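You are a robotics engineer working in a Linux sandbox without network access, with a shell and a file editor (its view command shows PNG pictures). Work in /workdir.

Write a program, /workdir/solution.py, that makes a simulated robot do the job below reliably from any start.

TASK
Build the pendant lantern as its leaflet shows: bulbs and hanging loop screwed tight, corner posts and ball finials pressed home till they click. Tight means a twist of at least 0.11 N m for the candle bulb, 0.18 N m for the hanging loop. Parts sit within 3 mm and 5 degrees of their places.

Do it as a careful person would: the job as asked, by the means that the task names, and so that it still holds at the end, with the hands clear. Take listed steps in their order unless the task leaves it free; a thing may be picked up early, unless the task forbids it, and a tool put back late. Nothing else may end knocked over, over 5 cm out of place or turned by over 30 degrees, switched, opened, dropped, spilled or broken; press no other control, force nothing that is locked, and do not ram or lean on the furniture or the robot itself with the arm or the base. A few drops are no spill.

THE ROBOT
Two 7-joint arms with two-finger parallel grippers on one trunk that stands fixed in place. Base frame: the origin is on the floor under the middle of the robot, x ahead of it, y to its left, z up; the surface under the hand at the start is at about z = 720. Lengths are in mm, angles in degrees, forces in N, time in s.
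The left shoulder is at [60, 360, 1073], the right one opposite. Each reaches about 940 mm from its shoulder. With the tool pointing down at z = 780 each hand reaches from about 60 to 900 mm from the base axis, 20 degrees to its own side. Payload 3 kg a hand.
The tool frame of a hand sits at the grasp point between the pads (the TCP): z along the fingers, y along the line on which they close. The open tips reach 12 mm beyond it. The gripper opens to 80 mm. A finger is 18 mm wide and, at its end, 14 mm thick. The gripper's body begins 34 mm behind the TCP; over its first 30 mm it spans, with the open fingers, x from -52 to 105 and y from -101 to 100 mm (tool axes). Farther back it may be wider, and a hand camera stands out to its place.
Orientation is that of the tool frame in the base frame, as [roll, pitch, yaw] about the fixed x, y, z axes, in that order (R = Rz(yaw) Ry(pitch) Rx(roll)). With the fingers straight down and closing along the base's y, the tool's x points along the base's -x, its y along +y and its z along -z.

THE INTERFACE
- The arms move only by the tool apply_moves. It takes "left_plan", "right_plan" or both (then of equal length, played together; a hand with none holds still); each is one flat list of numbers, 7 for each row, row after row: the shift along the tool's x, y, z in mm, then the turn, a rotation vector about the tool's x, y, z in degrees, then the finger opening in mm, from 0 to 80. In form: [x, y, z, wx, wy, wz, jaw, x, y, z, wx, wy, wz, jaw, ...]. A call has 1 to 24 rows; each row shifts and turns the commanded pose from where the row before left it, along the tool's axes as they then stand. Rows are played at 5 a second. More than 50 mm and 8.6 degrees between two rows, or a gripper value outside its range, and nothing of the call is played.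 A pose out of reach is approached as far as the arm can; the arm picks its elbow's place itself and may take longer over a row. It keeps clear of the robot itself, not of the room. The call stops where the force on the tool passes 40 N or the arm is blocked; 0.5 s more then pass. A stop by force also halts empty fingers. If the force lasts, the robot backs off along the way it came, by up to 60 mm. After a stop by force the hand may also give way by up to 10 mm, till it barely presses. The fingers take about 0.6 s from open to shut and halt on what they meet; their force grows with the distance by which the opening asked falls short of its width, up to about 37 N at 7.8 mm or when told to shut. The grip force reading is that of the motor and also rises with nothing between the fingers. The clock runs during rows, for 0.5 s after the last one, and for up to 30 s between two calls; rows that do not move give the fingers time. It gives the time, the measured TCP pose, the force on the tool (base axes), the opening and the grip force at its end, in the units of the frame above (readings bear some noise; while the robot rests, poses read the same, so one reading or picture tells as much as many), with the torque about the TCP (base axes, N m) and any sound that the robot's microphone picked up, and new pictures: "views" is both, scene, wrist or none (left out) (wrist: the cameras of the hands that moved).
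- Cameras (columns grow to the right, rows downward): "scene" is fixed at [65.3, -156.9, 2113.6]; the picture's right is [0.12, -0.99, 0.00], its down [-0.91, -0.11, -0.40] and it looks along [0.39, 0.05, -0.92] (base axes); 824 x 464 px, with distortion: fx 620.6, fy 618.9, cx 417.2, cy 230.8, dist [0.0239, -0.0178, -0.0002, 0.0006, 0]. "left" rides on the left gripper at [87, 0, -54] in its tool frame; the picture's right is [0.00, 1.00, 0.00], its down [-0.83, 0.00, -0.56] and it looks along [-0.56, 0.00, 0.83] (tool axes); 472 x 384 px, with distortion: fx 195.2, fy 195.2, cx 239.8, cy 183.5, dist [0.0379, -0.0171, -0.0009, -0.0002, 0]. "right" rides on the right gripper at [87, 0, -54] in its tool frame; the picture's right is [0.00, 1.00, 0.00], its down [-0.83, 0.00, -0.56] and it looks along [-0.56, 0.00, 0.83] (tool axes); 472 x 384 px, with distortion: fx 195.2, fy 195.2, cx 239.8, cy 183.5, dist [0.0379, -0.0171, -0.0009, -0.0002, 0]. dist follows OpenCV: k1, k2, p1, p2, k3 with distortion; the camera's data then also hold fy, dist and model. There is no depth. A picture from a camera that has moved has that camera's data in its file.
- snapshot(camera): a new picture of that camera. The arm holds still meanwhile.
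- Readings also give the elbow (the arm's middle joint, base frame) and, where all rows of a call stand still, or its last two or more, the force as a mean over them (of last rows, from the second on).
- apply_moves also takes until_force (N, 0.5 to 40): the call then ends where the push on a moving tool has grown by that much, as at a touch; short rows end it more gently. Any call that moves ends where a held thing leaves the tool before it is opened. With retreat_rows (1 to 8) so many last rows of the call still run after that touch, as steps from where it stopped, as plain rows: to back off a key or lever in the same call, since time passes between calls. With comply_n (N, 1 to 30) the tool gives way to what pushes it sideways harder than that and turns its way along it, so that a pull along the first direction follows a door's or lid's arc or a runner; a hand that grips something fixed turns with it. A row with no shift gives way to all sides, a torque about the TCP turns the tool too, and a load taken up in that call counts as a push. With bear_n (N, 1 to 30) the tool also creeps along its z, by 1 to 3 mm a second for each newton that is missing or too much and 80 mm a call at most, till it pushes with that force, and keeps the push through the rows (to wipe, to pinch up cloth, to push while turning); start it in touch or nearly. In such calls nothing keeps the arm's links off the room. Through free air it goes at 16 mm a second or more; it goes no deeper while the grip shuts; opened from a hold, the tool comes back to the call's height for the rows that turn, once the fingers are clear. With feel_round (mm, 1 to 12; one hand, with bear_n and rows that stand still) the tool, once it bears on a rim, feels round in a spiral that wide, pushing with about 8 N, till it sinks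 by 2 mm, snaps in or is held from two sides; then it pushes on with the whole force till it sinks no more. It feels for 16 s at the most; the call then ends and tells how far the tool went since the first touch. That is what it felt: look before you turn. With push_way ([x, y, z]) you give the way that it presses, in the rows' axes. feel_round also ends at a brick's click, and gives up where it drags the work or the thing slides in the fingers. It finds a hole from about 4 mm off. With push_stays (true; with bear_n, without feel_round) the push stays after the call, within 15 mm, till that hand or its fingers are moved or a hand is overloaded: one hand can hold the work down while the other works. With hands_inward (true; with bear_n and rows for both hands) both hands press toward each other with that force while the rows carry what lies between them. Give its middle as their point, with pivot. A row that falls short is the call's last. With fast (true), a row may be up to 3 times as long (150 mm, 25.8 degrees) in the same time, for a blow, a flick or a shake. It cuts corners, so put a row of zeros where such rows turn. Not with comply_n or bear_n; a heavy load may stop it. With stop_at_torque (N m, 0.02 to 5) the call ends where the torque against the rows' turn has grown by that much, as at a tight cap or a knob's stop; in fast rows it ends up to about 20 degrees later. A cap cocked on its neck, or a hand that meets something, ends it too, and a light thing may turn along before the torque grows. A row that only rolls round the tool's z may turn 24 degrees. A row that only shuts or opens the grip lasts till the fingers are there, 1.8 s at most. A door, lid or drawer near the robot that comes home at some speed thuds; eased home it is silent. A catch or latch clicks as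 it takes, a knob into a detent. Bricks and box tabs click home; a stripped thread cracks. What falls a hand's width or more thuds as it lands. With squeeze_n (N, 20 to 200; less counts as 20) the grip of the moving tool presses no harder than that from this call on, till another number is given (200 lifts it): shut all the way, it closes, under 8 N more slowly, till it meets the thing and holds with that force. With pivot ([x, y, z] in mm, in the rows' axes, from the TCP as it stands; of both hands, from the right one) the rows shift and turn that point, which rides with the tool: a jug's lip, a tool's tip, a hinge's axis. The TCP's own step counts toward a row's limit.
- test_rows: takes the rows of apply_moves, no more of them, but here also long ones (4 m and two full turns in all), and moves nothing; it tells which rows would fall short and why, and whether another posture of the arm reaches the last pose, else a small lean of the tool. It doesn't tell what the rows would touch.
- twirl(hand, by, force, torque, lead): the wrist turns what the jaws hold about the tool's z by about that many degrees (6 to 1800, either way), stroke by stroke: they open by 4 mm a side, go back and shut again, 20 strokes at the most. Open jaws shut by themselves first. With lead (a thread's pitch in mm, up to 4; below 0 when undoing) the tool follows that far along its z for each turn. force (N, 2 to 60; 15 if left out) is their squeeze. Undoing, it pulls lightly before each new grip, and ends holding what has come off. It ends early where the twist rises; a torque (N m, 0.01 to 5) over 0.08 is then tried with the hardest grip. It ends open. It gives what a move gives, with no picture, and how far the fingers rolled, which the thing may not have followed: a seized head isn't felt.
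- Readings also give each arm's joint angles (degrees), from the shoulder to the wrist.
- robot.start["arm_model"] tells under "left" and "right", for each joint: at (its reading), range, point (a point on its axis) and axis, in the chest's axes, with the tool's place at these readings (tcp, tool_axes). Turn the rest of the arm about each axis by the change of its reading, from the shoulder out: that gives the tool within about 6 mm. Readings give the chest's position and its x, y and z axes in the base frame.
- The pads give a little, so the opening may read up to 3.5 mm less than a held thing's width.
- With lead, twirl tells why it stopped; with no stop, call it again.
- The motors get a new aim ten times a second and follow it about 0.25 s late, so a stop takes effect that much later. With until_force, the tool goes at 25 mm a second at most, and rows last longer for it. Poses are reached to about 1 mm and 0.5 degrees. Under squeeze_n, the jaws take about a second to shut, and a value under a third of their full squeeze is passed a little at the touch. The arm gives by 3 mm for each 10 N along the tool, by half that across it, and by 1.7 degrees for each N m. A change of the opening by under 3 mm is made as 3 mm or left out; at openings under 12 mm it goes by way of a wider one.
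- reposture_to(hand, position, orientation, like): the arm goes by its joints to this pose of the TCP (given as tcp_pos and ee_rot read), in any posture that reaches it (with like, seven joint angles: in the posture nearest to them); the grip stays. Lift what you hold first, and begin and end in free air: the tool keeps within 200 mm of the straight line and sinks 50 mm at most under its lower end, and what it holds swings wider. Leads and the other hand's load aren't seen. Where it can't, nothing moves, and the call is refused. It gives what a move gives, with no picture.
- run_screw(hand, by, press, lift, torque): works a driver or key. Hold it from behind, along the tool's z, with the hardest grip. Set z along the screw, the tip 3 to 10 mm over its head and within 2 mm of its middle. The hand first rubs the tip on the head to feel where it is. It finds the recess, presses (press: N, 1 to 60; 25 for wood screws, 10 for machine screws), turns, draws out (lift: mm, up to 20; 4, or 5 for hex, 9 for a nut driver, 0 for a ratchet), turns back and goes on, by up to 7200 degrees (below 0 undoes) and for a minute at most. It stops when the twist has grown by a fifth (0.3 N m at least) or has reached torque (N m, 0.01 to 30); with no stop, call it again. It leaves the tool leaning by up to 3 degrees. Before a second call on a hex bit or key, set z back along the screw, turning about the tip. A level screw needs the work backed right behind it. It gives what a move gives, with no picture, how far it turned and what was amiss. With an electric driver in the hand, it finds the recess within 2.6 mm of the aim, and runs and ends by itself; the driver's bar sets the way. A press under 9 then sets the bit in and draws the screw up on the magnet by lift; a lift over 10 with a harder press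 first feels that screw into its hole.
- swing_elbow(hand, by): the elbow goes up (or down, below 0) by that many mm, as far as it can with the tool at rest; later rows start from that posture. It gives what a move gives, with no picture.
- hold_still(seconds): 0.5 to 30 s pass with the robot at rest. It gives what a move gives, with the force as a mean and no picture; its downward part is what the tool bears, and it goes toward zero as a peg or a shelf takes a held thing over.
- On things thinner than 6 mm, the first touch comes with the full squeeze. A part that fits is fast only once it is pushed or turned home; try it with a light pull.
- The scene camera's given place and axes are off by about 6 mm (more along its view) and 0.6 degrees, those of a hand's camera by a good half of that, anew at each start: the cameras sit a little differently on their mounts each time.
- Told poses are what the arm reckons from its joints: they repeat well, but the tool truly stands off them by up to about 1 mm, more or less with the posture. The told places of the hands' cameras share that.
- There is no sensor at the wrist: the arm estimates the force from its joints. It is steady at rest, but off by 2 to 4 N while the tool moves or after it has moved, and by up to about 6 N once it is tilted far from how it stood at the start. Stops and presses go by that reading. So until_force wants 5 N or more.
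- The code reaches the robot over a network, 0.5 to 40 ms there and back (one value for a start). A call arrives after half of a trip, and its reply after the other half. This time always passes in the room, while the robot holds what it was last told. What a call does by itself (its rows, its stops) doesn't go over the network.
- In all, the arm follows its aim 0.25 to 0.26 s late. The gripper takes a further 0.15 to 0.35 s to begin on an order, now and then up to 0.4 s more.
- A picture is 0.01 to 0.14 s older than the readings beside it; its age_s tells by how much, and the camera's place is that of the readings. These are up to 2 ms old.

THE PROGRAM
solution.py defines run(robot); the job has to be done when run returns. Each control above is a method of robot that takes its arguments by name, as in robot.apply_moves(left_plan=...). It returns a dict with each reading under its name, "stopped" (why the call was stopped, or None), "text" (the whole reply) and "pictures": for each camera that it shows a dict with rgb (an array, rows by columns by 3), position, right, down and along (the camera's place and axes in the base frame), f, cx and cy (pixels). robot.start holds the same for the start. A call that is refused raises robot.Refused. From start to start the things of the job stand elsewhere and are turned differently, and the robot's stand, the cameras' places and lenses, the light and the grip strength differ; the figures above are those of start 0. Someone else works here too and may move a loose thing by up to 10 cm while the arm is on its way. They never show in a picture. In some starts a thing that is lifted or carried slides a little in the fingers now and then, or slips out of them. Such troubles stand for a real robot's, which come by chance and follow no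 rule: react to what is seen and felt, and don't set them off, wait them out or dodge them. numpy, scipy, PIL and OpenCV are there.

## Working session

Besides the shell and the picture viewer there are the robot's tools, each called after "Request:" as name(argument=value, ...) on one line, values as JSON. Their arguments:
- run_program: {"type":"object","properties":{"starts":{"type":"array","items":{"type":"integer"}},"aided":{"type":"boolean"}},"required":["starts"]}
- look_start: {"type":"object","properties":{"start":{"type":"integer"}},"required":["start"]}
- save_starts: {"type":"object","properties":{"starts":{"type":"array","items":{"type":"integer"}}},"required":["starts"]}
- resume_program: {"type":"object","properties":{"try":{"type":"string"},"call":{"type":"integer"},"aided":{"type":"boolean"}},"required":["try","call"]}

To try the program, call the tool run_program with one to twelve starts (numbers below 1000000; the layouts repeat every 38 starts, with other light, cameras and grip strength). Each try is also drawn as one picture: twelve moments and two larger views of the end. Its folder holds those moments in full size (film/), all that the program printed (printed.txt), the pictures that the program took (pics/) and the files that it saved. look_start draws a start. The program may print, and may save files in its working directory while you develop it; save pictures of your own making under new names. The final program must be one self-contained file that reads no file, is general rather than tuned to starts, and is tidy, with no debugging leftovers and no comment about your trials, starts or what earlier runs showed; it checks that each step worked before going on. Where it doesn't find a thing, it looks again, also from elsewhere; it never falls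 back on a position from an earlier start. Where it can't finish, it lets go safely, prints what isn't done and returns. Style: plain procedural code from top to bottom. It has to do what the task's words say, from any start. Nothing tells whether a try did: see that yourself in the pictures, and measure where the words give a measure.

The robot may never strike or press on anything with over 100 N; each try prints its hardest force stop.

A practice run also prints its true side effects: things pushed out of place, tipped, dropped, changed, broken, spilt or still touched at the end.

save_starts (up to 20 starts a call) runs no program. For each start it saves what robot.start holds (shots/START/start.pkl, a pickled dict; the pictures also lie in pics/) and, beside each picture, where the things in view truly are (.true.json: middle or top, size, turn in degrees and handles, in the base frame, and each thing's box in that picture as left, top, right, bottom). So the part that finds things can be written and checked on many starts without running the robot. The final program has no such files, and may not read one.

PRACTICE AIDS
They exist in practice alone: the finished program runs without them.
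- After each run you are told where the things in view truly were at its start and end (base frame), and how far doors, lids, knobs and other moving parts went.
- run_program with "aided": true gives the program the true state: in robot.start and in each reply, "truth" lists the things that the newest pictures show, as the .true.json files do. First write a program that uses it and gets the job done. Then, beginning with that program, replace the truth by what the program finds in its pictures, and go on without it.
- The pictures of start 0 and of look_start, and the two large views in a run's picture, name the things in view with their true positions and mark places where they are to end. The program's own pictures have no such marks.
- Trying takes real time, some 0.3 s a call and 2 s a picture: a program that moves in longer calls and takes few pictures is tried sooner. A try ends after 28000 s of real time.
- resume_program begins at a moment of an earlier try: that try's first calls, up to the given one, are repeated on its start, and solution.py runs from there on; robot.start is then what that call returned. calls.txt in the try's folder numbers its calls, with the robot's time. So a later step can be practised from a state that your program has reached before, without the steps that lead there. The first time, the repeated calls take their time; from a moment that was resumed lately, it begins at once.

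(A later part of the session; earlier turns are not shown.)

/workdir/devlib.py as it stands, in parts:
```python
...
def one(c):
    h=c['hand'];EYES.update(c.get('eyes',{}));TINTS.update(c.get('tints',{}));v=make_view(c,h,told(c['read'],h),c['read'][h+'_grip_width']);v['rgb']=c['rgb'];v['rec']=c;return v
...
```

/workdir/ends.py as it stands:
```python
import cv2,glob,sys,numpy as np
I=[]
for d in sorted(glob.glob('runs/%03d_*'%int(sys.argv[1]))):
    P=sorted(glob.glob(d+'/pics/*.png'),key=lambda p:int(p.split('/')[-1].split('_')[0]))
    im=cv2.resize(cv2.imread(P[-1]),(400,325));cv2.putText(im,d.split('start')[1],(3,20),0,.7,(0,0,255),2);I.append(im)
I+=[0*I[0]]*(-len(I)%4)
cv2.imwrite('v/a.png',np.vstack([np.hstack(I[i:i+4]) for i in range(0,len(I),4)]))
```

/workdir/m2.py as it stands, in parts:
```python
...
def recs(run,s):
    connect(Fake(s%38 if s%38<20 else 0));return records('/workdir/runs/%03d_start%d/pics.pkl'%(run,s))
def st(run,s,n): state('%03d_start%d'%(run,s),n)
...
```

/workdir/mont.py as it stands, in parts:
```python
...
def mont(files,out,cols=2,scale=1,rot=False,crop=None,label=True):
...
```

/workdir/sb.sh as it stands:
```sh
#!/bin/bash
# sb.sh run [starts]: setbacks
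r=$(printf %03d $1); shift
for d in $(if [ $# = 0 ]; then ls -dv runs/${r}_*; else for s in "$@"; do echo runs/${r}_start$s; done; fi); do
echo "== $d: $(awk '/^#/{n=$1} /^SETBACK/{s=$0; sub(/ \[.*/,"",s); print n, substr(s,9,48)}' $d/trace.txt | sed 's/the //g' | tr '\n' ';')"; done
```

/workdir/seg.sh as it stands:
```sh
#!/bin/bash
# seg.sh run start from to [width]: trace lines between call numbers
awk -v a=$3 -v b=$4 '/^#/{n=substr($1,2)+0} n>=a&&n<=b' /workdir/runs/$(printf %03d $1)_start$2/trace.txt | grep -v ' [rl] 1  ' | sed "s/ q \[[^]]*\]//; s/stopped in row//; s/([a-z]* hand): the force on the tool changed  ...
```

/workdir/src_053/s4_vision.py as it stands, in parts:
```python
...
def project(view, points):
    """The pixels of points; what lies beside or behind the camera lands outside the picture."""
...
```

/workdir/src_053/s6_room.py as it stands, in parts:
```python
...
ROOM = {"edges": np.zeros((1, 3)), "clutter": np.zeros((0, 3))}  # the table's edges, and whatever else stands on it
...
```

Request:
run_program(starts=[239,257,250,254,258,259,260,261,262,263,264,265])

```text
start 239: the program ran to its end; ended at 2256 s after 989 calls; force stops 0; side effects: none; picture: runs/053_start239/film.png
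truly, at the start (base frame, mm): lantern base middle [716.0, -47.0, 765.0], turned 179.0 degrees; drip cup middle [512.0, 45.0, 726.0], turned -102.0 degrees; candle sleeve middle [659.0, -433.0, 747.0], turned 8.0 degrees; drip cup middle [529.0, -140.0, 726.0], turned -20.0 degrees; candle sleeve middle [661.0, -201.0, 747.0], turned 46.0 degrees; drip cup middle [917.0, -309.0, 726.0], turned 30.0 degrees; candle sleeve middle [590.0, -137.0, 747.0], turned -12.0 degrees; lantern roof middle [675.0, 159.0, 756.0], turned -168.0 degrees; crown collar middle [590.0, -69.0, 726.0], turned 129.0 degrees; candle bulb middle [770.0, -231.0, 736.0], turned -89.0 degrees; candle bulb middle [857.0, -203.0, 736.0], turned 70.0 degrees; candle bulb middle [761.0, -415.0, 736.0], turned 105.0 degrees; corner post middle [591.0, 334.0, 825.0], turned -92.0 degrees; ball finial middle [591.0, -213.0, 729.0], turned -56.0 degrees; corner post middle [647.0, 332.0, 825.0], turned -92.0 degrees; ball finial middle [501.0, -23.0, 729.0], turned -111.0 degrees
truly, at the end (base frame, mm): lantern base middle [716.0, -47.0, 765.0], turned 179.0 degrees; drip cup middle [715.0, -84.0, 748.0], turned -88.0 degrees; candle sleeve middle [747.0, -30.0, 781.0], turned 8.0 degrees; drip cup middle [747.0, -29.0, 748.0], turned 14.0 degrees; candle sleeve middle [716.0, -84.0, 781.0], turned 44.0 degrees; drip cup middle [684.0, -28.0, 748.0], turned 31.0 degrees; candle sleeve middle [683.0, -29.0, 781.0], turned -13.0 degrees; lantern roof middle [716.0, -47.0, 939.0], turned 178.0 degrees; crown collar middle [715.0, -48.0, 961.0], turned 158.0 degrees; candle bulb middle [715.0, -84.0, 837.0], turned -66.0 degrees; candle bulb middle [748.0, -30.0, 837.0], turned 159.0 degrees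; candle bulb middle [684.0, -28.0, 837.0], turned 173.0 degrees; corner post middle [790.0, 24.0, 826.0], turned -91.0 degrees; ball finial middle [641.0, -119.0, 928.0], turned -124.0 degrees; corner post middle [644.0, 27.0, 826.0], turned -1.0 degrees; ball finial middle [787.0, -122.0, 928.0], turned -106.0 degrees
Setback: the roof slipped out of the fingers.
Setback: stopped in row 6 (left hand): the held thing left the tool; the commanded pose is now the measured one.
The lantern is built.

start 257: the program ran to its end; ended at 2260 s after 944 calls; force stops 0; side effects: none; picture: runs/053_start257/film.png
truly, at the start (base frame, mm): lantern base middle [733.0, -84.0, 765.0], turned -94.0 degrees; drip cup middle [681.0, -233.0, 726.0], turned 160.0 degrees; candle sleeve middle [592.0, -142.0, 747.0], turned -158.0 degrees; drip cup middle [899.0, -204.0, 726.0], turned -26.0 degrees; candle sleeve middle [589.0, -39.0, 747.0], turned -112.0 degrees; drip cup middle [808.0, -294.0, 726.0], turned -114.0 degrees; candle sleeve middle [531.0, -422.0, 747.0], turned 79.0 degrees; lantern roof middle [790.0, 127.0, 756.0], turned -95.0 degrees; crown collar middle [586.0, 48.0, 726.0], turned -117.0 degrees; candle bulb middle [909.0, -337.0, 736.0], turned -49.0 degrees; candle bulb middle [884.0, -123.0, 736.0], turned 37.0 degrees; candle bulb middle [588.0, -464.0, 736.0], turned -86.0 degrees; corner post middle [607.0, 303.0, 825.0], turned -84.0 degrees; ball finial middle [647.0, 150.0, 729.0], turned 71.0 degrees; corner post middle [663.0, 309.0, 825.0], turned -84.0 degrees; ball finial middle [623.0, 196.0, 729.0], turned -1.0 degrees
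truly, at the end (base frame, mm): lantern base middle [734.0, -85.0, 765.0], turned -94.0 degrees; drip cup middle [770.0, -88.0, 748.0], turned 170.0 degrees; candle sleeve middle [712.0, -116.0, 781.0], turned -148.0 degrees; drip cup middle [718.0, -52.0, 748.0], turned -75.0 degrees; candle sleeve middle [770.0, -89.0, 781.0], turned -116.0 degrees; drip cup middle [713.0, -116.0, 748.0], turned -138.0 degrees; candle sleeve middle [718.0, -52.0, 781.0], turned 74.0 degrees; lantern roof middle [734.0, -85.0, 939.0], turned -95.0 degrees; crown collar middle [733.0, -86.0, 961.0], turned -122.0 degrees; candle bulb middle [718.0, -52.0, 837.0], turned 155.0 degrees; candle bulb middle [713.0, -116.0, 837.0], turned 171.0 degrees; candle bulb middle [770.0, -88.0, 837.0], turned -70.0 degrees; corner post middle [801.0, -164.0, 826.0], turned -94.0 degrees; ball finial middle [655.0, -152.0, 928.0], turned 168.0 degrees; ball finial middle [812.0, -18.0, 928.0], turned 90.0 degrees; corner post middle [666.0, -7.0, 826.0], turned -94.0 degrees
Setback: it took a push to get at a bulb.
Setback: a cup is no longer where it was.
The lantern is built.

start 250: the program ran to its end; ended at 2201 s after 874 calls; force stops 0; side effects: none; picture: runs/053_start250/film.png
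truly, at the start (base frame, mm): lantern base middle [513.0, -143.0, 765.0], turned -98.0 degrees; drip cup middle [634.0, -486.0, 726.0], turned -156.0 degrees; candle sleeve middle [377.0, -399.0, 747.0], turned 34.0 degrees; drip cup middle [322.0, -332.0, 726.0], turned -14.0 degrees; candle sleeve middle [706.0, -256.0, 747.0], turned -77.0 degrees; drip cup middle [285.0, -170.0, 726.0], turned 10.0 degrees; candle sleeve middle [288.0, -395.0, 747.0], turned -176.0 degrees; lantern roof middle [463.0, 86.0, 756.0], turned -91.0 degrees; crown collar middle [561.0, -289.0, 726.0], turned -37.0 degrees; candle bulb middle [612.0, -546.0, 736.0], turned -111.0 degrees; candle bulb middle [576.0, -383.0, 736.0], turned -154.0 degrees; candle bulb middle [311.0, -241.0, 736.0], turned -39.0 degrees; corner post middle [397.0, 243.0, 825.0], turned -87.0 degrees; corner post middle [453.0, 246.0, 825.0], turned -87.0 degrees; ball finial middle [407.0, -299.0, 729.0], turned -25.0 degrees; corner post middle [509.0, 249.0, 825.0], turned -87.0 degrees
truly, at the end (base frame, mm): lantern base middle [512.0, -143.0, 765.0], turned -98.0 degrees; drip cup middle [489.0, -172.0, 748.0], turned -150.0 degrees; candle sleeve middle [489.0, -172.0, 781.0], turned 71.0 degrees; drip cup middle [499.0, -109.0, 748.0], turned -7.0 degrees; candle sleeve middle [549.0, -149.0, 781.0], turned -70.0 degrees; drip cup middle [549.0, -148.0, 748.0], turned 6.0 degrees; candle sleeve middle [498.0, -108.0, 781.0], turned -3.0 degrees; lantern roof middle [512.0, -143.0, 939.0], turned -99.0 degrees; crown collar middle [512.0, -143.0, 961.0], turned -2.0 degrees; candle bulb middle [549.0, -148.0, 837.0], turned -44.0 degrees; candle bulb middle [499.0, -109.0, 837.0], turned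 152.0 degrees; candle bulb middle [490.0, -172.0, 837.0], turned -148.0 degrees; corner post middle [574.0, -226.0, 826.0], turned -98.0 degrees; ball finial middle [430.0, -205.0, 928.0], turned -106.0 degrees; corner post middle [595.0, -81.0, 826.0], turned -98.0 degrees; ball finial middle [450.0, -60.0, 928.0], turned 78.0 degrees
The lantern is built.

start 254: the program ran to its end; ended at 2084 s after 871 calls; force stops 0; side effects: none; picture: runs/053_start254/film.png
truly, at the start (base frame, mm): lantern base middle [606.0, -23.0, 765.0], turned 2.0 degrees; drip cup middle [786.0, 55.0, 726.0], turned 178.0 degrees; candle sleeve middle [514.0, -400.0, 747.0], turned -104.0 degrees; drip cup middle [476.0, -8.0, 726.0], turned 170.0 degrees; candle sleeve middle [580.0, -403.0, 747.0], turned 174.0 degrees; drip cup middle [762.0, -49.0, 726.0], turned -14.0 degrees; candle sleeve middle [583.0, -250.0, 747.0], turned -85.0 degrees; lantern roof middle [707.0, 188.0, 756.0], turned -92.0 degrees; crown collar middle [844.0, -87.0, 726.0], turned -48.0 degrees; candle bulb middle [516.0, -149.0, 736.0], turned -156.0 degrees; candle bulb middle [684.0, -186.0, 736.0], turned 148.0 degrees; candle bulb middle [625.0, -163.0, 736.0], turned 101.0 degrees; corner post middle [549.0, 358.0, 825.0], turned -84.0 degrees; ball finial middle [483.0, 439.0, 729.0], turned -51.0 degrees; corner post middle [605.0, 364.0, 825.0], turned -84.0 degrees; ball finial middle [471.0, -207.0, 729.0], turned 8.0 degrees
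truly, at the end (base frame, mm): lantern base middle [606.0, -24.0, 765.0], turned 2.0 degrees; drip cup middle [605.0, 13.0, 748.0], turned 151.0 degrees; candle sleeve middle [605.0, 13.0, 781.0], turned -103.0 degrees; drip cup middle [639.0, -41.0, 748.0], turned 172.0 degrees; candle sleeve middle [575.0, -44.0, 781.0], turned 175.0 degrees; drip cup middle [576.0, -44.0, 748.0], turned 4.0 degrees; candle sleeve middle [639.0, -41.0, 781.0], turned -77.0 degrees; lantern roof middle [606.0, -24.0, 939.0], turned -88.0 degrees; crown collar middle [607.0, -24.0, 961.0], turned -39.0 degrees; candle bulb middle [639.0, -41.0, 837.0], turned -62.0 degrees; candle bulb middle [605.0, 13.0, 837.0], turned 131.0 degrees; candle bulb middle [575.0, -43.0, 837.0], turned 177.0 degrees; corner post middle [531.0, 47.0, 826.0], turned -88.0 degrees; ball finial middle [536.0, -99.0, 928.0], turned 175.0 degrees; corner post middle [536.0, -99.0, 826.0], turned -88.0 degrees; ball finial middle [682.0, -94.0, 928.0], turned -86.0 degrees
Setback: the sleeve slipped out of the fingers.
The lantern is built.

start 258: the program ran to its end; ended at 3545 s after 1691 calls; force stops 0; side effects: ln finial0 on the floor; picture: runs/053_start258/film.png
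truly, at the start (base frame, mm): lantern base middle [480.0, -142.0, 765.0], turned -97.0 degrees; drip cup middle [291.0, -203.0, 726.0], turned -44.0 degrees; candle sleeve middle [541.0, -558.0, 747.0], turned 82.0 degrees; drip cup middle [611.0, -327.0, 726.0], turned 67.0 degrees; candle sleeve middle [647.0, -227.0, 747.0], turned 57.0 degrees; drip cup middle [672.0, -451.0, 726.0], turned -171.0 degrees; candle sleeve middle [673.0, -350.0, 747.0], turned 141.0 degrees; lantern roof middle [505.0, 65.0, 756.0], turned -90.0 degrees; crown collar middle [790.0, -352.0, 726.0], turned 157.0 degrees; candle bulb middle [335.0, -290.0, 736.0], turned -75.0 degrees; candle bulb middle [308.0, -412.0, 736.0], turned -131.0 degrees; candle bulb middle [267.0, -316.0, 736.0], turned 66.0 degrees; corner post middle [394.0, 200.0, 825.0], turned -88.0 degrees; ball finial middle [327.0, 202.0, 729.0], turned -22.0 degrees; corner post middle [450.0, 202.0, 825.0], turned -88.0 degrees; ball finial middle [352.0, -88.0, 729.0], turned 46.0 degrees
truly, at the end (base frame, mm): lantern base middle [479.0, -141.0, 765.0], turned -97.0 degrees; drip cup middle [457.0, -171.0, 748.0], turned -112.0 degrees; candle sleeve middle [456.0, -171.0, 781.0], turned 89.0 degrees; drip cup middle [465.0, -107.0, 748.0], turned 68.0 degrees; candle sleeve middle [465.0, -108.0, 781.0], turned 65.0 degrees; drip cup middle [517.0, -147.0, 748.0], turned -178.0 degrees; candle sleeve middle [516.0, -146.0, 781.0], turned 129.0 degrees; lantern roof middle [480.0, -142.0, 939.0], turned -97.0 degrees; crown collar middle [790.0, -352.0, 726.0], turned 157.0 degrees; candle bulb middle [516.0, -146.0, 837.0], turned 93.0 degrees; candle bulb middle [457.0, -171.0, 837.0], turned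 -57.0 degrees; candle bulb middle [465.0, -107.0, 837.0], turned 93.0 degrees; corner post middle [542.0, -223.0, 826.0], turned -97.0 degrees; corner post middle [561.0, -78.0, 826.0], turned -98.0 degrees; ball finial middle [397.0, -204.0, 928.0], turned 162.0 degrees; corner post middle [416.0, -60.0, 826.0], turned -97.0 degrees
Setback: the cup slipped out of the fingers.
Setback: the sleeve slid in the fingers.
Setback: there is no clear way for the left hand.
Setback: there is no clear way for the left hand.
Setback: the finial slipped out of the fingers.
Setback: it took a push to get at a finial.
Setback: no finial is within reach.
Setback: no finial is to be seen.
Setback: no finial is to be seen.
Setback: no finial is to be seen.
Setback: it took a push to get at a finial.
Setback: no finial is within reach.
Setback: no finial is within reach.
Not built in: finial, collar, loop.

start 259: the program ran to its end; ended at 2262 s after 920 calls; force stops 0; side effects: none; picture: runs/053_start259/film.png
truly, at the start (base frame, mm): lantern base middle [645.0, 74.0, 765.0], turned 3.0 degrees; drip cup middle [809.0, -145.0, 726.0], turned 119.0 degrees; candle sleeve middle [766.0, 25.0, 747.0], turned -57.0 degrees; drip cup middle [609.0, -61.0, 726.0], turned 38.0 degrees; candle sleeve middle [591.0, -144.0, 747.0], turned 65.0 degrees; drip cup middle [496.0, -236.0, 726.0], turned -88.0 degrees; candle sleeve middle [877.0, -87.0, 747.0], turned 44.0 degrees; lantern roof middle [687.0, 276.0, 756.0], turned 90.0 degrees; crown collar middle [864.0, -254.0, 726.0], turned -57.0 degrees; candle bulb middle [772.0, -19.0, 736.0], turned 156.0 degrees; candle bulb middle [841.0, -309.0, 736.0], turned -38.0 degrees; candle bulb middle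 [774.0, -86.0, 736.0], turned 0.0 degrees; corner post middle [571.0, 420.0, 825.0], turned -90.0 degrees; ball finial middle [504.0, 393.0, 729.0], turned 93.0 degrees; corner post middle [627.0, 420.0, 825.0], turned -90.0 degrees; ball finial middle [770.0, 95.0, 729.0], turned 137.0 degrees
truly, at the end (base frame, mm): lantern base middle [645.0, 74.0, 765.0], turned 3.0 degrees; drip cup middle [613.0, 54.0, 748.0], turned 137.0 degrees; candle sleeve middle [644.0, 111.0, 781.0], turned -9.0 degrees; drip cup middle [644.0, 110.0, 748.0], turned 40.0 degrees; candle sleeve middle [677.0, 58.0, 781.0], turned 68.0 degrees; drip cup middle [679.0, 57.0, 748.0], turned -85.0 degrees; candle sleeve middle [614.0, 54.0, 781.0], turned 16.0 degrees; lantern roof middle [645.0, 74.0, 939.0], turned 92.0 degrees; crown collar middle [646.0, 75.0, 961.0], turned -55.0 degrees; candle bulb middle [643.0, 111.0, 837.0], turned 177.0 degrees; candle bulb middle [678.0, 57.0, 837.0], turned -63.0 degrees; candle bulb middle [614.0, 54.0, 837.0], turned -123.0 degrees; corner post middle [568.0, 143.0, 826.0], turned -87.0 degrees; ball finial middle [576.0, -2.0, 928.0], turned -170.0 degrees; corner post middle [576.0, -2.0, 826.0], turned -87.0 degrees; ball finial middle [721.0, 5.0, 928.0], turned -102.0 degrees
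The lantern is built.

start 260: the program ran to its end; ended at 2185 s after 873 calls; force stops 0; side effects: none; picture: runs/053_start260/film.png
truly, at the start (base frame, mm): lantern base middle [607.0, -6.0, 765.0], turned -94.0 degrees; drip cup middle [798.0, -77.0, 726.0], turned -168.0 degrees; candle sleeve middle [435.0, -188.0, 747.0], turned -31.0 degrees; drip cup middle [464.0, -283.0, 726.0], turned -17.0 degrees; candle sleeve middle [432.0, -101.0, 747.0], turned 168.0 degrees; drip cup middle [695.0, -182.0, 726.0], turned 176.0 degrees; candle sleeve middle [821.0, -157.0, 747.0], turned -14.0 degrees; lantern roof middle [619.0, 213.0, 756.0], turned 19.0 degrees; crown collar middle [912.0, -172.0, 726.0], turned -144.0 degrees; candle bulb middle [661.0, -217.0, 736.0], turned 105.0 degrees; candle bulb middle [554.0, -388.0, 736.0], turned 109.0 degrees; candle bulb middle [538.0, -171.0, 736.0], turned 99.0 degrees; corner post middle [521.0, 370.0, 825.0], turned -90.0 degrees; ball finial middle [459.0, 13.0, 729.0], turned 45.0 degrees; corner post middle [577.0, 370.0, 825.0], turned -90.0 degrees; ball finial middle [579.0, 432.0, 729.0], turned -106.0 degrees
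truly, at the end (base frame, mm): lantern base middle [606.0, -7.0, 765.0], turned -94.0 degrees; drip cup middle [590.0, 26.0, 748.0], turned -171.0 degrees; candle sleeve middle [586.0, -37.0, 781.0], turned -35.0 degrees; drip cup middle [586.0, -37.0, 748.0], turned -21.0 degrees; candle sleeve middle [643.0, -9.0, 781.0], turned 178.0 degrees; drip cup middle [644.0, -10.0, 748.0], turned -173.0 degrees; candle sleeve middle [590.0, 27.0, 781.0], turned -18.0 degrees; lantern roof middle [606.0, -7.0, 939.0], turned -5.0 degrees; crown collar middle [606.0, -7.0, 961.0], turned -43.0 degrees; candle bulb middle [643.0, -9.0, 837.0], turned -39.0 degrees; candle bulb middle [590.0, 27.0, 837.0], turned 156.0 degrees; candle bulb middle [586.0, -37.0, 837.0], turned -115.0 degrees; corner post middle [538.0, 71.0, 826.0], turned -94.0 degrees; ball finial middle [538.0, 71.0, 928.0], turned 165.0 degrees; corner post middle [528.0, -74.0, 826.0], turned -94.0 degrees; ball finial middle [684.0, 61.0, 928.0], turned 64.0 degrees
The lantern is built.

start 261: the program ran to its end; ended at 2472 s after 1066 calls; force stops 0; side effects: none; picture: runs/053_start261/film.png
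truly, at the start (base frame, mm): lantern base middle [682.0, -9.0, 765.0], turned -75.0 degrees; drip cup middle [610.0, -236.0, 726.0], turned 174.0 degrees; candle sleeve middle [537.0, -394.0, 747.0], turned 17.0 degrees; drip cup middle [838.0, -87.0, 726.0], turned -154.0 degrees; candle sleeve middle [754.0, -185.0, 747.0], turned -2.0 degrees; drip cup middle [467.0, 55.0, 726.0], turned 171.0 degrees; candle sleeve middle [523.0, -13.0, 747.0], turned 173.0 degrees; lantern roof middle [689.0, 220.0, 756.0], turned -87.0 degrees; crown collar middle [472.0, -227.0, 726.0], turned -75.0 degrees; candle bulb middle [549.0, -165.0, 736.0], turned 20.0 degrees; candle bulb middle [777.0, -280.0, 736.0], turned 65.0 degrees; candle bulb middle [644.0, -164.0, 735.0], turned 130.0 degrees; corner post middle [517.0, 395.0, 825.0], turned -100.0 degrees; ball finial middle [518.0, -77.0, 729.0], turned 16.0 degrees; corner post middle [572.0, 386.0, 825.0], turned -100.0 degrees; ball finial middle [541.0, 65.0, 729.0], turned 123.0 degrees
truly, at the end (base frame, mm): lantern base middle [681.0, -9.0, 765.0], turned -75.0 degrees; drip cup middle [717.0, 0.0, 748.0], turned 173.0 degrees; candle sleeve middle [655.0, 16.0, 781.0], turned 15.0 degrees; drip cup middle [672.0, -46.0, 748.0], turned -48.0 degrees; candle sleeve middle [672.0, -45.0, 781.0], turned -3.0 degrees; drip cup middle [655.0, 17.0, 748.0], turned 120.0 degrees; candle sleeve middle [717.0, -1.0, 781.0], turned 172.0 degrees; lantern roof middle [681.0, -9.0, 939.0], turned -76.0 degrees; crown collar middle [681.0, -9.0, 961.0], turned -76.0 degrees; candle bulb middle [672.0, -45.0, 837.0], turned -125.0 degrees; candle bulb middle [717.0, 0.0, 837.0], turned -50.0 degrees; candle bulb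 middle [655.0, 17.0, 837.0], turned -33.0 degrees; corner post middle [592.0, 43.0, 826.0], turned -75.0 degrees; ball finial middle [592.0, 43.0, 928.0], turned 109.0 degrees; corner post middle [734.0, 80.0, 826.0], turned -76.0 degrees; ball finial middle [629.0, -98.0, 928.0], turned -159.0 degrees
Setback: the cup slipped out of the fingers.
Setback: the sleeve slid in the fingers.
Setback: a roof is no longer where it was.
Setback: the finial slipped out of the fingers.
The lantern is built.

start 262: the program ran to its end; ended at 2345 s after 951 calls; force stops 0; side effects: none; picture: runs/053_start262/film.png
truly, at the start (base frame, mm): lantern base middle [611.0, -71.0, 765.0], turned 0.0 degrees; drip cup middle [568.0, -227.0, 726.0], turned 18.0 degrees; candle sleeve middle [730.0, -261.0, 747.0], turned -100.0 degrees; drip cup middle [685.0, -202.0, 726.0], turned -179.0 degrees; candle sleeve middle [941.0, -235.0, 747.0], turned -143.0 degrees; drip cup middle [507.0, -496.0, 726.0], turned 111.0 degrees; candle sleeve middle [505.0, -299.0, 747.0], turned 139.0 degrees; lantern roof middle [701.0, 133.0, 756.0], turned 100.0 degrees; crown collar middle [742.0, -31.0, 726.0], turned 119.0 degrees; candle bulb middle [474.0, -387.0, 736.0], turned 20.0 degrees; candle bulb middle [629.0, -460.0, 736.0], turned -159.0 degrees; candle bulb middle [455.0, -195.0, 736.0], turned 106.0 degrees; corner post middle [573.0, 326.0, 825.0], turned -80.0 degrees; ball finial middle [484.0, -124.0, 729.0], turned 101.0 degrees; corner post middle [629.0, 336.0, 825.0], turned -80.0 degrees; ball finial middle [487.0, 130.0, 729.0], turned 83.0 degrees
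truly, at the end (base frame, mm): lantern base middle [610.0, -71.0, 765.0], turned 0.0 degrees; drip cup middle [610.0, -34.0, 748.0], turned 18.0 degrees; candle sleeve middle [643.0, -90.0, 781.0], turned -100.0 degrees; drip cup middle [579.0, -90.0, 748.0], turned -149.0 degrees; candle sleeve middle [579.0, -90.0, 781.0], turned 129.0 degrees; drip cup middle [642.0, -90.0, 748.0], turned 110.0 degrees; candle sleeve middle [610.0, -35.0, 781.0], turned 138.0 degrees; lantern roof middle [610.0, -71.0, 939.0], turned 90.0 degrees; crown collar middle [610.0, -71.0, 961.0], turned 29.0 degrees; candle bulb middle [610.0, -34.0, 837.0], turned 145.0 degrees; candle bulb middle [643.0, -89.0, 837.0], turned -79.0 degrees; candle bulb middle [578.0, -90.0, 837.0], turned -126.0 degrees; corner post middle [684.0, -144.0, 826.0], turned -90.0 degrees; ball finial middle [537.0, 1.0, 928.0], turned 52.0 degrees; corner post middle [538.0, -145.0, 826.0], turned -90.0 degrees; ball finial middle [683.0, 2.0, 928.0], turned 62.0 degrees
The lantern is built.

start 263: the program ran to its end; ended at 2262 s after 872 calls; force stops 0; side effects: none; picture: runs/053_start263/film.png
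truly, at the start (base frame, mm): lantern base middle [589.0, -139.0, 765.0], turned -99.0 degrees; drip cup middle [782.0, -139.0, 726.0], turned 94.0 degrees; candle sleeve middle [443.0, -500.0, 747.0], turned -93.0 degrees; drip cup middle [446.0, -267.0, 726.0], turned 102.0 degrees; candle sleeve middle [669.0, -338.0, 747.0], turned 108.0 degrees; drip cup middle [749.0, -524.0, 726.0], turned -76.0 degrees; candle sleeve middle [455.0, -202.0, 747.0], turned 87.0 degrees; lantern roof middle [623.0, 106.0, 756.0], turned -86.0 degrees; crown collar middle [850.0, -176.0, 726.0], turned -56.0 degrees; candle bulb middle [524.0, -300.0, 736.0], turned 9.0 degrees; candle bulb middle [741.0, -190.0, 735.0], turned -109.0 degrees; candle bulb middle [787.0, -402.0, 736.0], turned 179.0 degrees; corner post middle [570.0, 275.0, 825.0], turned -88.0 degrees; ball finial middle [506.0, 142.0, 729.0], turned 26.0 degrees; corner post middle [626.0, 277.0, 825.0], turned -88.0 degrees; ball finial middle [430.0, 251.0, 729.0], turned -101.0 degrees
truly, at the end (base frame, mm): lantern base middle [589.0, -139.0, 765.0], turned -98.0 degrees; drip cup middle [566.0, -168.0, 748.0], turned 101.0 degrees; candle sleeve middle [575.0, -105.0, 781.0], turned -86.0 degrees; drip cup middle [574.0, -104.0, 748.0], turned 110.0 degrees; candle sleeve middle [625.0, -145.0, 781.0], turned 114.0 degrees; drip cup middle [625.0, -145.0, 748.0], turned -84.0 degrees; candle sleeve middle [566.0, -168.0, 781.0], turned 33.0 degrees; lantern roof middle [589.0, -139.0, 939.0], turned -99.0 degrees; crown collar middle [588.0, -139.0, 961.0], turned 41.0 degrees; candle bulb middle [575.0, -105.0, 837.0], turned -178.0 degrees; candle bulb middle [625.0, -144.0, 837.0], turned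 65.0 degrees; candle bulb middle [566.0, -168.0, 837.0], turned -164.0 degrees; corner post middle [651.0, -222.0, 826.0], turned -98.0 degrees; ball finial middle [671.0, -77.0, 928.0], turned 67.0 degrees; corner post middle [506.0, -201.0, 826.0], turned -98.0 degrees; ball finial middle [651.0, -222.0, 928.0], turned -94.0 degrees
The lantern is built.

start 264: the program ran to its end; ended at 2157 s after 912 calls; force stops 0; side effects: none; picture: runs/053_start264/film.png
truly, at the start (base frame, mm): lantern base middle [586.0, -209.0, 765.0], turned -174.0 degrees; drip cup middle [910.0, -535.0, 726.0], turned -166.0 degrees; candle sleeve middle [527.0, -553.0, 747.0], turned -77.0 degrees; drip cup middle [745.0, -361.0, 726.0], turned 157.0 degrees; candle sleeve middle [823.0, -524.0, 747.0], turned -77.0 degrees; drip cup middle [610.0, -355.0, 726.0], turned 107.0 degrees; candle sleeve middle [669.0, -358.0, 747.0], turned 15.0 degrees; lantern roof middle [688.0, 41.0, 756.0], turned -74.0 degrees; crown collar middle [760.0, -296.0, 726.0], turned -92.0 degrees; candle bulb middle [780.0, -238.0, 736.0], turned 163.0 degrees; candle bulb middle [816.0, -404.0, 736.0], turned -54.0 degrees; candle bulb middle [825.0, -296.0, 736.0], turned -80.0 degrees; corner post middle [584.0, 231.0, 825.0], turned -89.0 degrees; ball finial middle [777.0, -136.0, 729.0], turned 117.0 degrees; corner post middle [640.0, 231.0, 825.0], turned -89.0 degrees; ball finial middle [543.0, -65.0, 729.0], turned -149.0 degrees
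truly, at the end (base frame, mm): lantern base middle [584.0, -209.0, 765.0], turned -173.0 degrees; drip cup middle [551.0, -194.0, 748.0], turned 156.0 degrees; candle sleeve middle [614.0, -187.0, 781.0], turned -84.0 degrees; drip cup middle [589.0, -245.0, 748.0], turned 145.0 degrees; candle sleeve middle [551.0, -195.0, 781.0], turned -84.0 degrees; drip cup middle [614.0, -186.0, 748.0], turned 83.0 degrees; candle sleeve middle [588.0, -245.0, 781.0], turned 7.0 degrees; lantern roof middle [584.0, -209.0, 939.0], turned -84.0 degrees; crown collar middle [585.0, -209.0, 961.0], turned -70.0 degrees; candle bulb middle [588.0, -245.0, 837.0], turned -44.0 degrees; candle bulb middle [613.0, -186.0, 837.0], turned 126.0 degrees; candle bulb middle [550.0, -194.0, 837.0], turned 170.0 degrees; corner post middle [665.0, -272.0, 826.0], turned -173.0 degrees; ball finial middle [502.0, -145.0, 928.0], turned 111.0 degrees; corner post middle [520.0, -290.0, 826.0], turned -83.0 degrees; ball finial middle [665.0, -272.0, 928.0], turned -95.0 degrees
The lantern is built.

start 265: the program ran to its end; ended at 2067 s after 832 calls; force stops 0; side effects: none; picture: runs/053_start265/film.png
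truly, at the start (base frame, mm): lantern base middle [501.0, -59.0, 765.0], turned -103.0 degrees; drip cup middle [280.0, -166.0, 726.0], turned -63.0 degrees; candle sleeve middle [394.0, -242.0, 747.0], turned -48.0 degrees; drip cup middle [551.0, -252.0, 726.0], turned -79.0 degrees; candle sleeve middle [376.0, 73.0, 747.0], turned -83.0 degrees; drip cup middle [467.0, -447.0, 726.0], turned 152.0 degrees; candle sleeve middle [361.0, -146.0, 747.0], turned 36.0 degrees; lantern roof middle [505.0, 165.0, 756.0], turned -90.0 degrees; crown collar middle [714.0, -88.0, 726.0], turned -79.0 degrees; candle bulb middle [567.0, -440.0, 736.0], turned 63.0 degrees; candle bulb middle [600.0, -170.0, 736.0], turned -125.0 degrees; candle bulb middle [505.0, -273.0, 736.0], turned -4.0 degrees; corner post middle [424.0, 300.0, 825.0], turned -87.0 degrees; ball finial middle [641.0, 123.0, 729.0], turned -82.0 degrees; corner post middle [479.0, 303.0, 825.0], turned -87.0 degrees; ball finial middle [646.0, 6.0, 729.0], turned 180.0 degrees
truly, at the end (base frame, mm): lantern base middle [501.0, -60.0, 765.0], turned -104.0 degrees; drip cup middle [536.0, -68.0, 748.0], turned -63.0 degrees; candle sleeve middle [474.0, -87.0, 781.0], turned -47.0 degrees; drip cup middle [475.0, -88.0, 748.0], turned -78.0 degrees; candle sleeve middle [490.0, -24.0, 781.0], turned -82.0 degrees; drip cup middle [491.0, -24.0, 748.0], turned 153.0 degrees; candle sleeve middle [537.0, -69.0, 781.0], turned 37.0 degrees; lantern roof middle [501.0, -60.0, 939.0], turned -104.0 degrees; crown collar middle [500.0, -61.0, 961.0], turned -49.0 degrees; candle bulb middle [475.0, -87.0, 837.0], turned -169.0 degrees; candle bulb middle [536.0, -69.0, 837.0], turned -50.0 degrees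; candle bulb middle [490.0, -25.0, 837.0], turned 85.0 degrees; corner post middle [589.0, -7.0, 826.0], turned -104.0 degrees; ball finial middle [589.0, -7.0, 928.0], turned 54.0 degrees; corner post middle [447.0, 28.0, 826.0], turned -104.0 degrees; ball finial middle [447.0, 28.0, 928.0], turned 126.0 degrees
The lantern is built.
```

```bash
cd /workdir; python3 ends.py 53; ./sb.sh 53 258 239 257; awk '/^#/{n=$1} /^(PLAN|PUSH|SETBACK|IDENT)/{print n,$0}' runs/053_start258/trace.txt | grep -iE "finial|SETBACK" | cut -c1-230 | head -50
```

```text
== runs/053_start258: #140 cup slipped out of fingers;#218 sleeve slid in fingers;#718 there is no clear way for left hand;#766 there is no clear way for left hand;#864 finial slipped out of fingers;#911 it took a push to get at a finial;#1003 no finial is within reach;#1196 no finial is to be seen;#1371 no finial is to be seen;#1559 no finial is to be seen;#1604 it took a push to get at a finial;#1645 no finial is within reach;#1686 no finial is within reach;
== runs/053_start239: #607 roof slipped out of fingers;#659 stopped in row 6 (left hand): held thing lef;
== runs/053_start257: #75 it took a push to get at a bulb;#122 a cup is no longer where it was;
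#140 SETBACK the cup slipped out of the fingers ['build', 'build_in', 'bring', 'transfer', 'insert', 'check_load', 'travel', 'make_way', 'go_if_clear', 'play']
#218 SETBACK the sleeve slid in the fingers ['build', 'build_in', 'bring', 'transfer', 'take', 'lift']
#675 PLAN finial right [354.3 263.9 728. ] tilt 86.0 dir 172 yaw -98.3 pick [-8.3  4.   0. ] to [ 541.8 -223.2  916. ] [-82.6  90.   -0. ]
#709 PLAN finial left [ 308.4 -147.6  727.8] tilt 86.0 dir 10 yaw 99.9 pick [ 9.9 -4.   0. ] to [560.9 -78.7 916. ] [-97.3 -90.   -0. ]
#718 SETBACK there is no clear way for the left hand ['build', 'build_in', 'bring', 'transfer', 'take', 'travel', 'make_way']
#763 PLAN finial left [ 308.9 -148.2  727.8] tilt 86.0 dir 13 yaw 102.7 pick [ 12.7 -24.   -0. ] to [561.  -78.9 916. ] [ -97.6 -110.    -0. ]
#766 SETBACK there is no clear way for the left hand ['build', 'build_in', 'bring', 'transfer', 'take', 'travel', 'make_way']
#807 PLAN finial left [ 334.9 -141.6  727.8] tilt 86.0 dir -164 yaw -73.6 pick [-163.6   31.     0. ] to [561.3 -78.9 916. ] [-97.5 -55.    0. ]
#849 PLAN finial right [334.  214.6 727.8] tilt 85.9 dir -120 yaw -30.0 pick [ 60.  -10.9  -0. ] to [ 397.8 -204.3  916. ] [-82.5  75.    0. ]
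#864 SETBACK the finial slipped out of the fingers ['build', 'build_in', 'bring', 'transfer', 'insert', 'check_load', 'travel', 'make_way', 'go_if_clear', 'play']
#906 PUSH finial right [ 505.2 -766.2  727.8] tilt 86.0 dir 4 yaw 94.1 [ 529.1 -774.4  746.9] [90. 58.  0.] [ 529.1 -736.4  746.9]
#911 SETBACK it took a push to get at a finial ['build', 'clear_ahead', 'push_out']
#952 PLAN finial right [343.2 -76.7 727.9] tilt 86.0 dir -51 yaw 38.5 pick [128.5  49.    0. ] to [310.1 -60.1 727.8] [135.  49.   0.]
#966 PLAN finial left [310.1 -60.1 727.8] tilt 86.0 dir -45 yaw 45.0 pick [-225.    4.    0.] to [ 397.1 -203.9  916. ] [-187.6   90.     0. ]
#1003 SETBACK no finial is within reach ['build', 'build_in', 'bring', 'next_carry']
#1060 IDENTIFY finial [562.1 205.1 755.7] 46 4 None None
#1073 IDENTIFY finial [505.5 202.9 756.5] 39 4 None None
#1086 IDENTIFY finial [449.9 203.2 755.4] 51 4 None None
#1099 IDENTIFY finial [394.2 199.6 757.3] 60 4 None None
#1112 IDENTIFY finial [500. 200. 795.] 1 4 None None
#1196 SETBACK no finial is to be seen ['build', 'build_in', 'bring', 'next_carry']
#1249 IDENTIFY finial [562.3 204.7 756.2] 43 4 None None
#1262 IDENTIFY finial [505.8 203.5 753.9] 36 4 None None
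#1275 IDENTIFY finial [450.5 202.8 755.8] 30 4 None None
#1288 IDENTIFY finial [394.4 199.2 756.8] 59 4 None None
#1371 SETBACK no finial is to be seen ['build', 'build_in', 'bring', 'next_carry']
#1424 IDENTIFY finial [505.5 203.3 755.4] 39 4 None None
#1437 IDENTIFY finial [562.2 205.2 755.2] 48 4 None None
#1450 IDENTIFY finial [450.  201.9 755. ] 54 4 None None
#1463 IDENTIFY finial [394.3 198.6 756.1] 58 4 None None
#1476 IDENTIFY finial [500. 200. 795.] 1 4 None None
#1559 SETBACK no finial is to be seen ['build', 'build_in', 'bring', 'next_carry']
#1599 PUSH finial right [ 504.7 -766.1  727.8] tilt 86.0 dir 4 yaw 94.5 [ 528.6 -774.3  746.9] [90. 58.  0.] [ 528.6 -736.3  746.9]
#1604 SETBACK it took a push to get at a finial ['build', 'build_in', 'bring', 'next_carry', 'push_out']
#1645 SETBACK no finial is within reach ['build', 'build_in', 'bring', 'next_carry']
#1686 SETBACK no finial is within reach ['build', 'build_in', 'bring', 'next_carry']
```

View /workdir/v/a.png

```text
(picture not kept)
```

```bash
cd /workdir; ./seg.sh 53 258 849 866 190 | grep -v "^ fit\|SIGHT"; echo; ./seg.sh 53 258 709 722 190| grep -v "^ fit\|SIGHT";  ./seg.sh 53 258 763 767 190| grep -v "^ fit\|SIGHT"; ./seg.sh 53 258 906 912 190; cat > y6.py <<'E'
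exec(open("m2.py").read())
R=recs(53,258);st(53,258,906)
print(ROOM['edges']); 
P=np.array([[505,-766,730.]])
ims=[]
for r in R:
    if 864<r['tag']<=906:
        v=one(r);p=project(v,P)[0]
        if 15<p[0]<457 and 15<p[1]<330:
            im=np.ascontiguousarray(r['rgb'][:,:,::-1]);cv2.circle(im,tuple(p.astype(int).tolist()),14,(0,0,255),1);cv2.putText(im,'#%d'%r['tag'],(3,15),0,.5,(0,0,255),1);ims.append(im)
print(len(ims));mont(ims[:2],'v/a.png',cols=2,scale=1.3)
E
python3 y6.py
```

```text
#849 look 169
 SEAT finial [-0.2 0.2 -0.1] 0.74
CHECKPOINT 849 finial
PLAN finial right [334. 214.6 727.8] tilt 85.9 dir -120 yaw -30.0 pick [60. -10.9 -0.] to [397.8 -204.3 916.] [-82.5 75. 0.]
#850 t2146 l 21 [377.4 559.6 1080.7] [30. 0.2 0.1] F [0.3 0.2 -1.5] w 47.9 0.0 
#851 t2147 l reposture_to [380.4 560. 1080.3] [30.1 -0.2 -0.1] F [0.7 -1.1 -0.1] w 47.9 0.0 
#852 t2155 r 24 [510. 82.7 903.9] [33.7 -4.6 -0.1] F [0.7 -0.8 -0.2] w 25.8 0.1 
#853 t2157 r 11 [328.8 202.7 780.7] [59.7 -10.9 -0.3] F [0.6 -2.4 -0.3] w 25.8 0.0 
#855 look 170
#856 t2160 r 4 jaw [328.8 202.7 780.8] [59.7 -10.9 -0.3] F [0.6 -2.4 -0.3] w 25.8 0.1 
#858 t2162 r 8 uf10.0} [328.5 204. 736.6] [57.9 -11. 0.1] F [0.6 -2.1 0.9] w 25.8 0.0 
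#859 t2164 r 4 jaw [328.5 204. 736.5] [57.9 -11. 0.1] F [0.9 -2.2 0.9] w 17.0 23.2 
#860 t2196 r 7 [328.4 203.3 781.] [57.9 -11. 0.1] F [0.3 -1.4 -0.7] w 17.0 23.1 
#862 look 171
#863 t2211 r 24 [365. 59.4 1017.7] [5.8 20.8 0.1] F [-0.3 0.5 0.1] w 0.0 18.2 20 (right hand): the held thing left the tool; the commanded pose is now the measured one {'heard': 'thud, thud'
#864 t2212 r hold_still {'seconds': 1.0} [365.1 59. 1017.7] [5.8 20.8 0.1] F [-0.2 0.5 0.2] w 0.0 17.8 {'heard': 'thud, thud, thud, thud'}
SETBACK the finial slipped out of the fingers ['build', 'build_in', 'bring', 'transfer', 'insert', 'check_load', 'travel', 'make_way', 'go_if_clear', 'play']
#865 t2214 r 4 jaw [365.1 59. 1017.7] [5.8 20.8 0.1] F [-0.2 0.5 0.1] w 9.9 0.0 
#866 t2215 r 3 [365.1 59.4 1038.2] [5.8 20.7 0.1] F [-0.3 -0.9 -0.5] w 9.9 0.1 

#709 look 139
 SEAT finial [-0. 0.4 -0.1] 0.87
CHECKPOINT 709 finial
PLAN finial left [308.4 -147.6 727.8] tilt 86.0 dir 10 yaw 99.9 pick [9.9 -4. 0.] to [560.9 -78.7 916.] [-97.3 -90. -0.]
#710 t1688 r 12 [380.8 -560. 1081.] [-29.8 -0. 0.1] F [0.8 -0.4 -0.5] w 48.3 0.1 
#711 t1719 l swing_elbow {'by': 300} [381. 560.2 1079.9] [30. -0. 0.3] F [0.6 0. -2.] w 43.9 0.1 {'left hand out of reach, approached as far as the arm can': 'row 1'}
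#712 t1754 l 24 [321.6 -144.9 839.5] [10.1 -3.8 -0.] F [0.6 1.2 -1.4] w 33.7 0.0 
#714 t1756 l swing_elbow {'by': 300} [321.7 -144.8 839.8] [10.1 -3.8 -0.1] F [0.2 1.9 -0.9] w 33.7 0.1 {'left hand out of reach, approached as far as the arm can': 'row 1'}
#715 t1779 l 16 [321.9 -145.8 1040.1] [9.6 -0.1 -0.] F [0.6 0.2 -1.5] w 33.7 0.1 
#716 t1780 l swing_elbow {'by': 300} [321.8 -145.8 1040.1] [9.6 -0.1 -0.] F [0.6 0.1 -1.5] w 33.7 0.1 {'left hand out of reach, approached as far as the arm can': 'row 1'}
#717 t1814 l 16 [322.4 -145.3 839.8] [9.9 -3.8 0.] F [1.2 -0.9 -1.7] w 33.7 0.1 
#718 t1815 l swing_elbow {'by': 300} [322.3 -145.2 839.8] [9.9 -3.8 0.] F [1.2 0.2 -2.3] w 33.7 0.1 {'left hand out of reach, approached as far as the arm can': 'row 1'}
SETBACK there is no clear way for the left hand ['build', 'build_in', 'bring', 'transfer', 'take', 'travel', 'make_way']
#719 t1832 r 4 jaw [381. -559.8 1081.] [-29.7 0. -0.] F [0.5 -1.4 0.6] w 48.3 0.0 
#720 t1834 l 4 jaw [322.5 -145.1 839.8] [9.9 -3.8 0.] F [1.3 0.2 -2.2] w 33.7 0.0 
#721 t1835 l 3 [322.4 -144.8 860.2] [9.9 -3.8 0.] F [0.9 0. -2.2] w 33.7 0.1 
#722 t1840 l 24 [340.3 535.5 1080.2] [23.4 -1.4 0.1] F [0.9 0. 0.1] w 33.7 0.1 
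#763 look 151
CHECKPOINT 763 scanned
CHECKPOINT 763 surveyed
CHECKPOINT 763 finial
PLAN finial left [308.9 -148.2 727.8] tilt 86.0 dir 13 yaw 102.7 pick [12.7 -24. -0.] to [561. -78.9 916.] [-97.6 -110. -0.]
#764 t1916 l swing_elbow {'by': 300} [680.9 40. 1040.] [0.1 15. 0.1] F [2.2 -0.3 -1.6] w 79.9 0.1 {'left hand out of reach, approached as far as the arm can': 'row 1'}
#765 t1949 l 13 [322.2 -145.4 1040.7] [12.6 0.2 -0.] F [2. -0.3 -1.1] w 33.3 0.1 
#766 t1950 l swing_elbow {'by': 300} [322.4 -145.3 1040.7] [12.6 0.3 -0.] F [2. -0.3 -1.3] w 33.3 0.0 {'left hand out of reach, approached as far as the arm can': 'row 1'}
SETBACK there is no clear way for the left hand ['build', 'build_in', 'bring', 'transfer', 'take', 'travel', 'make_way']
#767 t1981 r 4 jaw [379.5 -559.4 1079.3] [-30.1 0.2 0.1] F [0.7 -1.1 0.2] w 79.9 0.0 
#906 look 183
 fit base take_stock moved [-0.6 0.4 0.] [-0. 0. 0.] agree 0.76 
CHECKPOINT 906 scanned
CHECKPOINT 906 surveyed
PUSH finial right [505.2 -766.2 727.8] tilt 86.0 dir 4 yaw 94.1 [529.1 -774.4 746.9] [90. 58. 0.] [529.1 -736.4 746.9]
#907 t2292 l 19 [380.3 560. 1079.7] [29.9 -0.1 -0.3] F [0.7 -0.9 -1.6] w 79.9 0.0 
#908 t2299 r 24 [529.7 -774.2 790.5] [89.7 57.9 0.2] F [0. 0.7 -1.4] w 14.3 0.2 
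#909 t2301 r 4 jaw [529.7 -774. 790.5] [89.7 57.9 0.2] F [0.4 1.1 -0.8] w 0.0 16.4 
#910 t2304 r 12 uf7.0} [529.8 -773.8 754.2] [89.8 57.9 0.1] F [0.2 -0.1 -1.4] w 0.0 16.7 12 FORCE 
#911 t2306 r 6 [529.1 -773.6 799.6] [89.7 57.8 0.2] F [0.4 -0.2 -2.1] w 0.0 17.1 
SETBACK it took a push to get at a finial ['build', 'clear_ahead', 'push_out']
#912 t2307 r 4 jaw [529.2 -773.7 799.6] [89.8 57.8 0.1] F [0.4 -0.3 -2.2] w 9.9 0.0 
[[  -0.   -1. -850.]
 [   1.   -0. -930.]
 [  -1.    0.  240.]
 [  -0.    1. -310.]]
2
```

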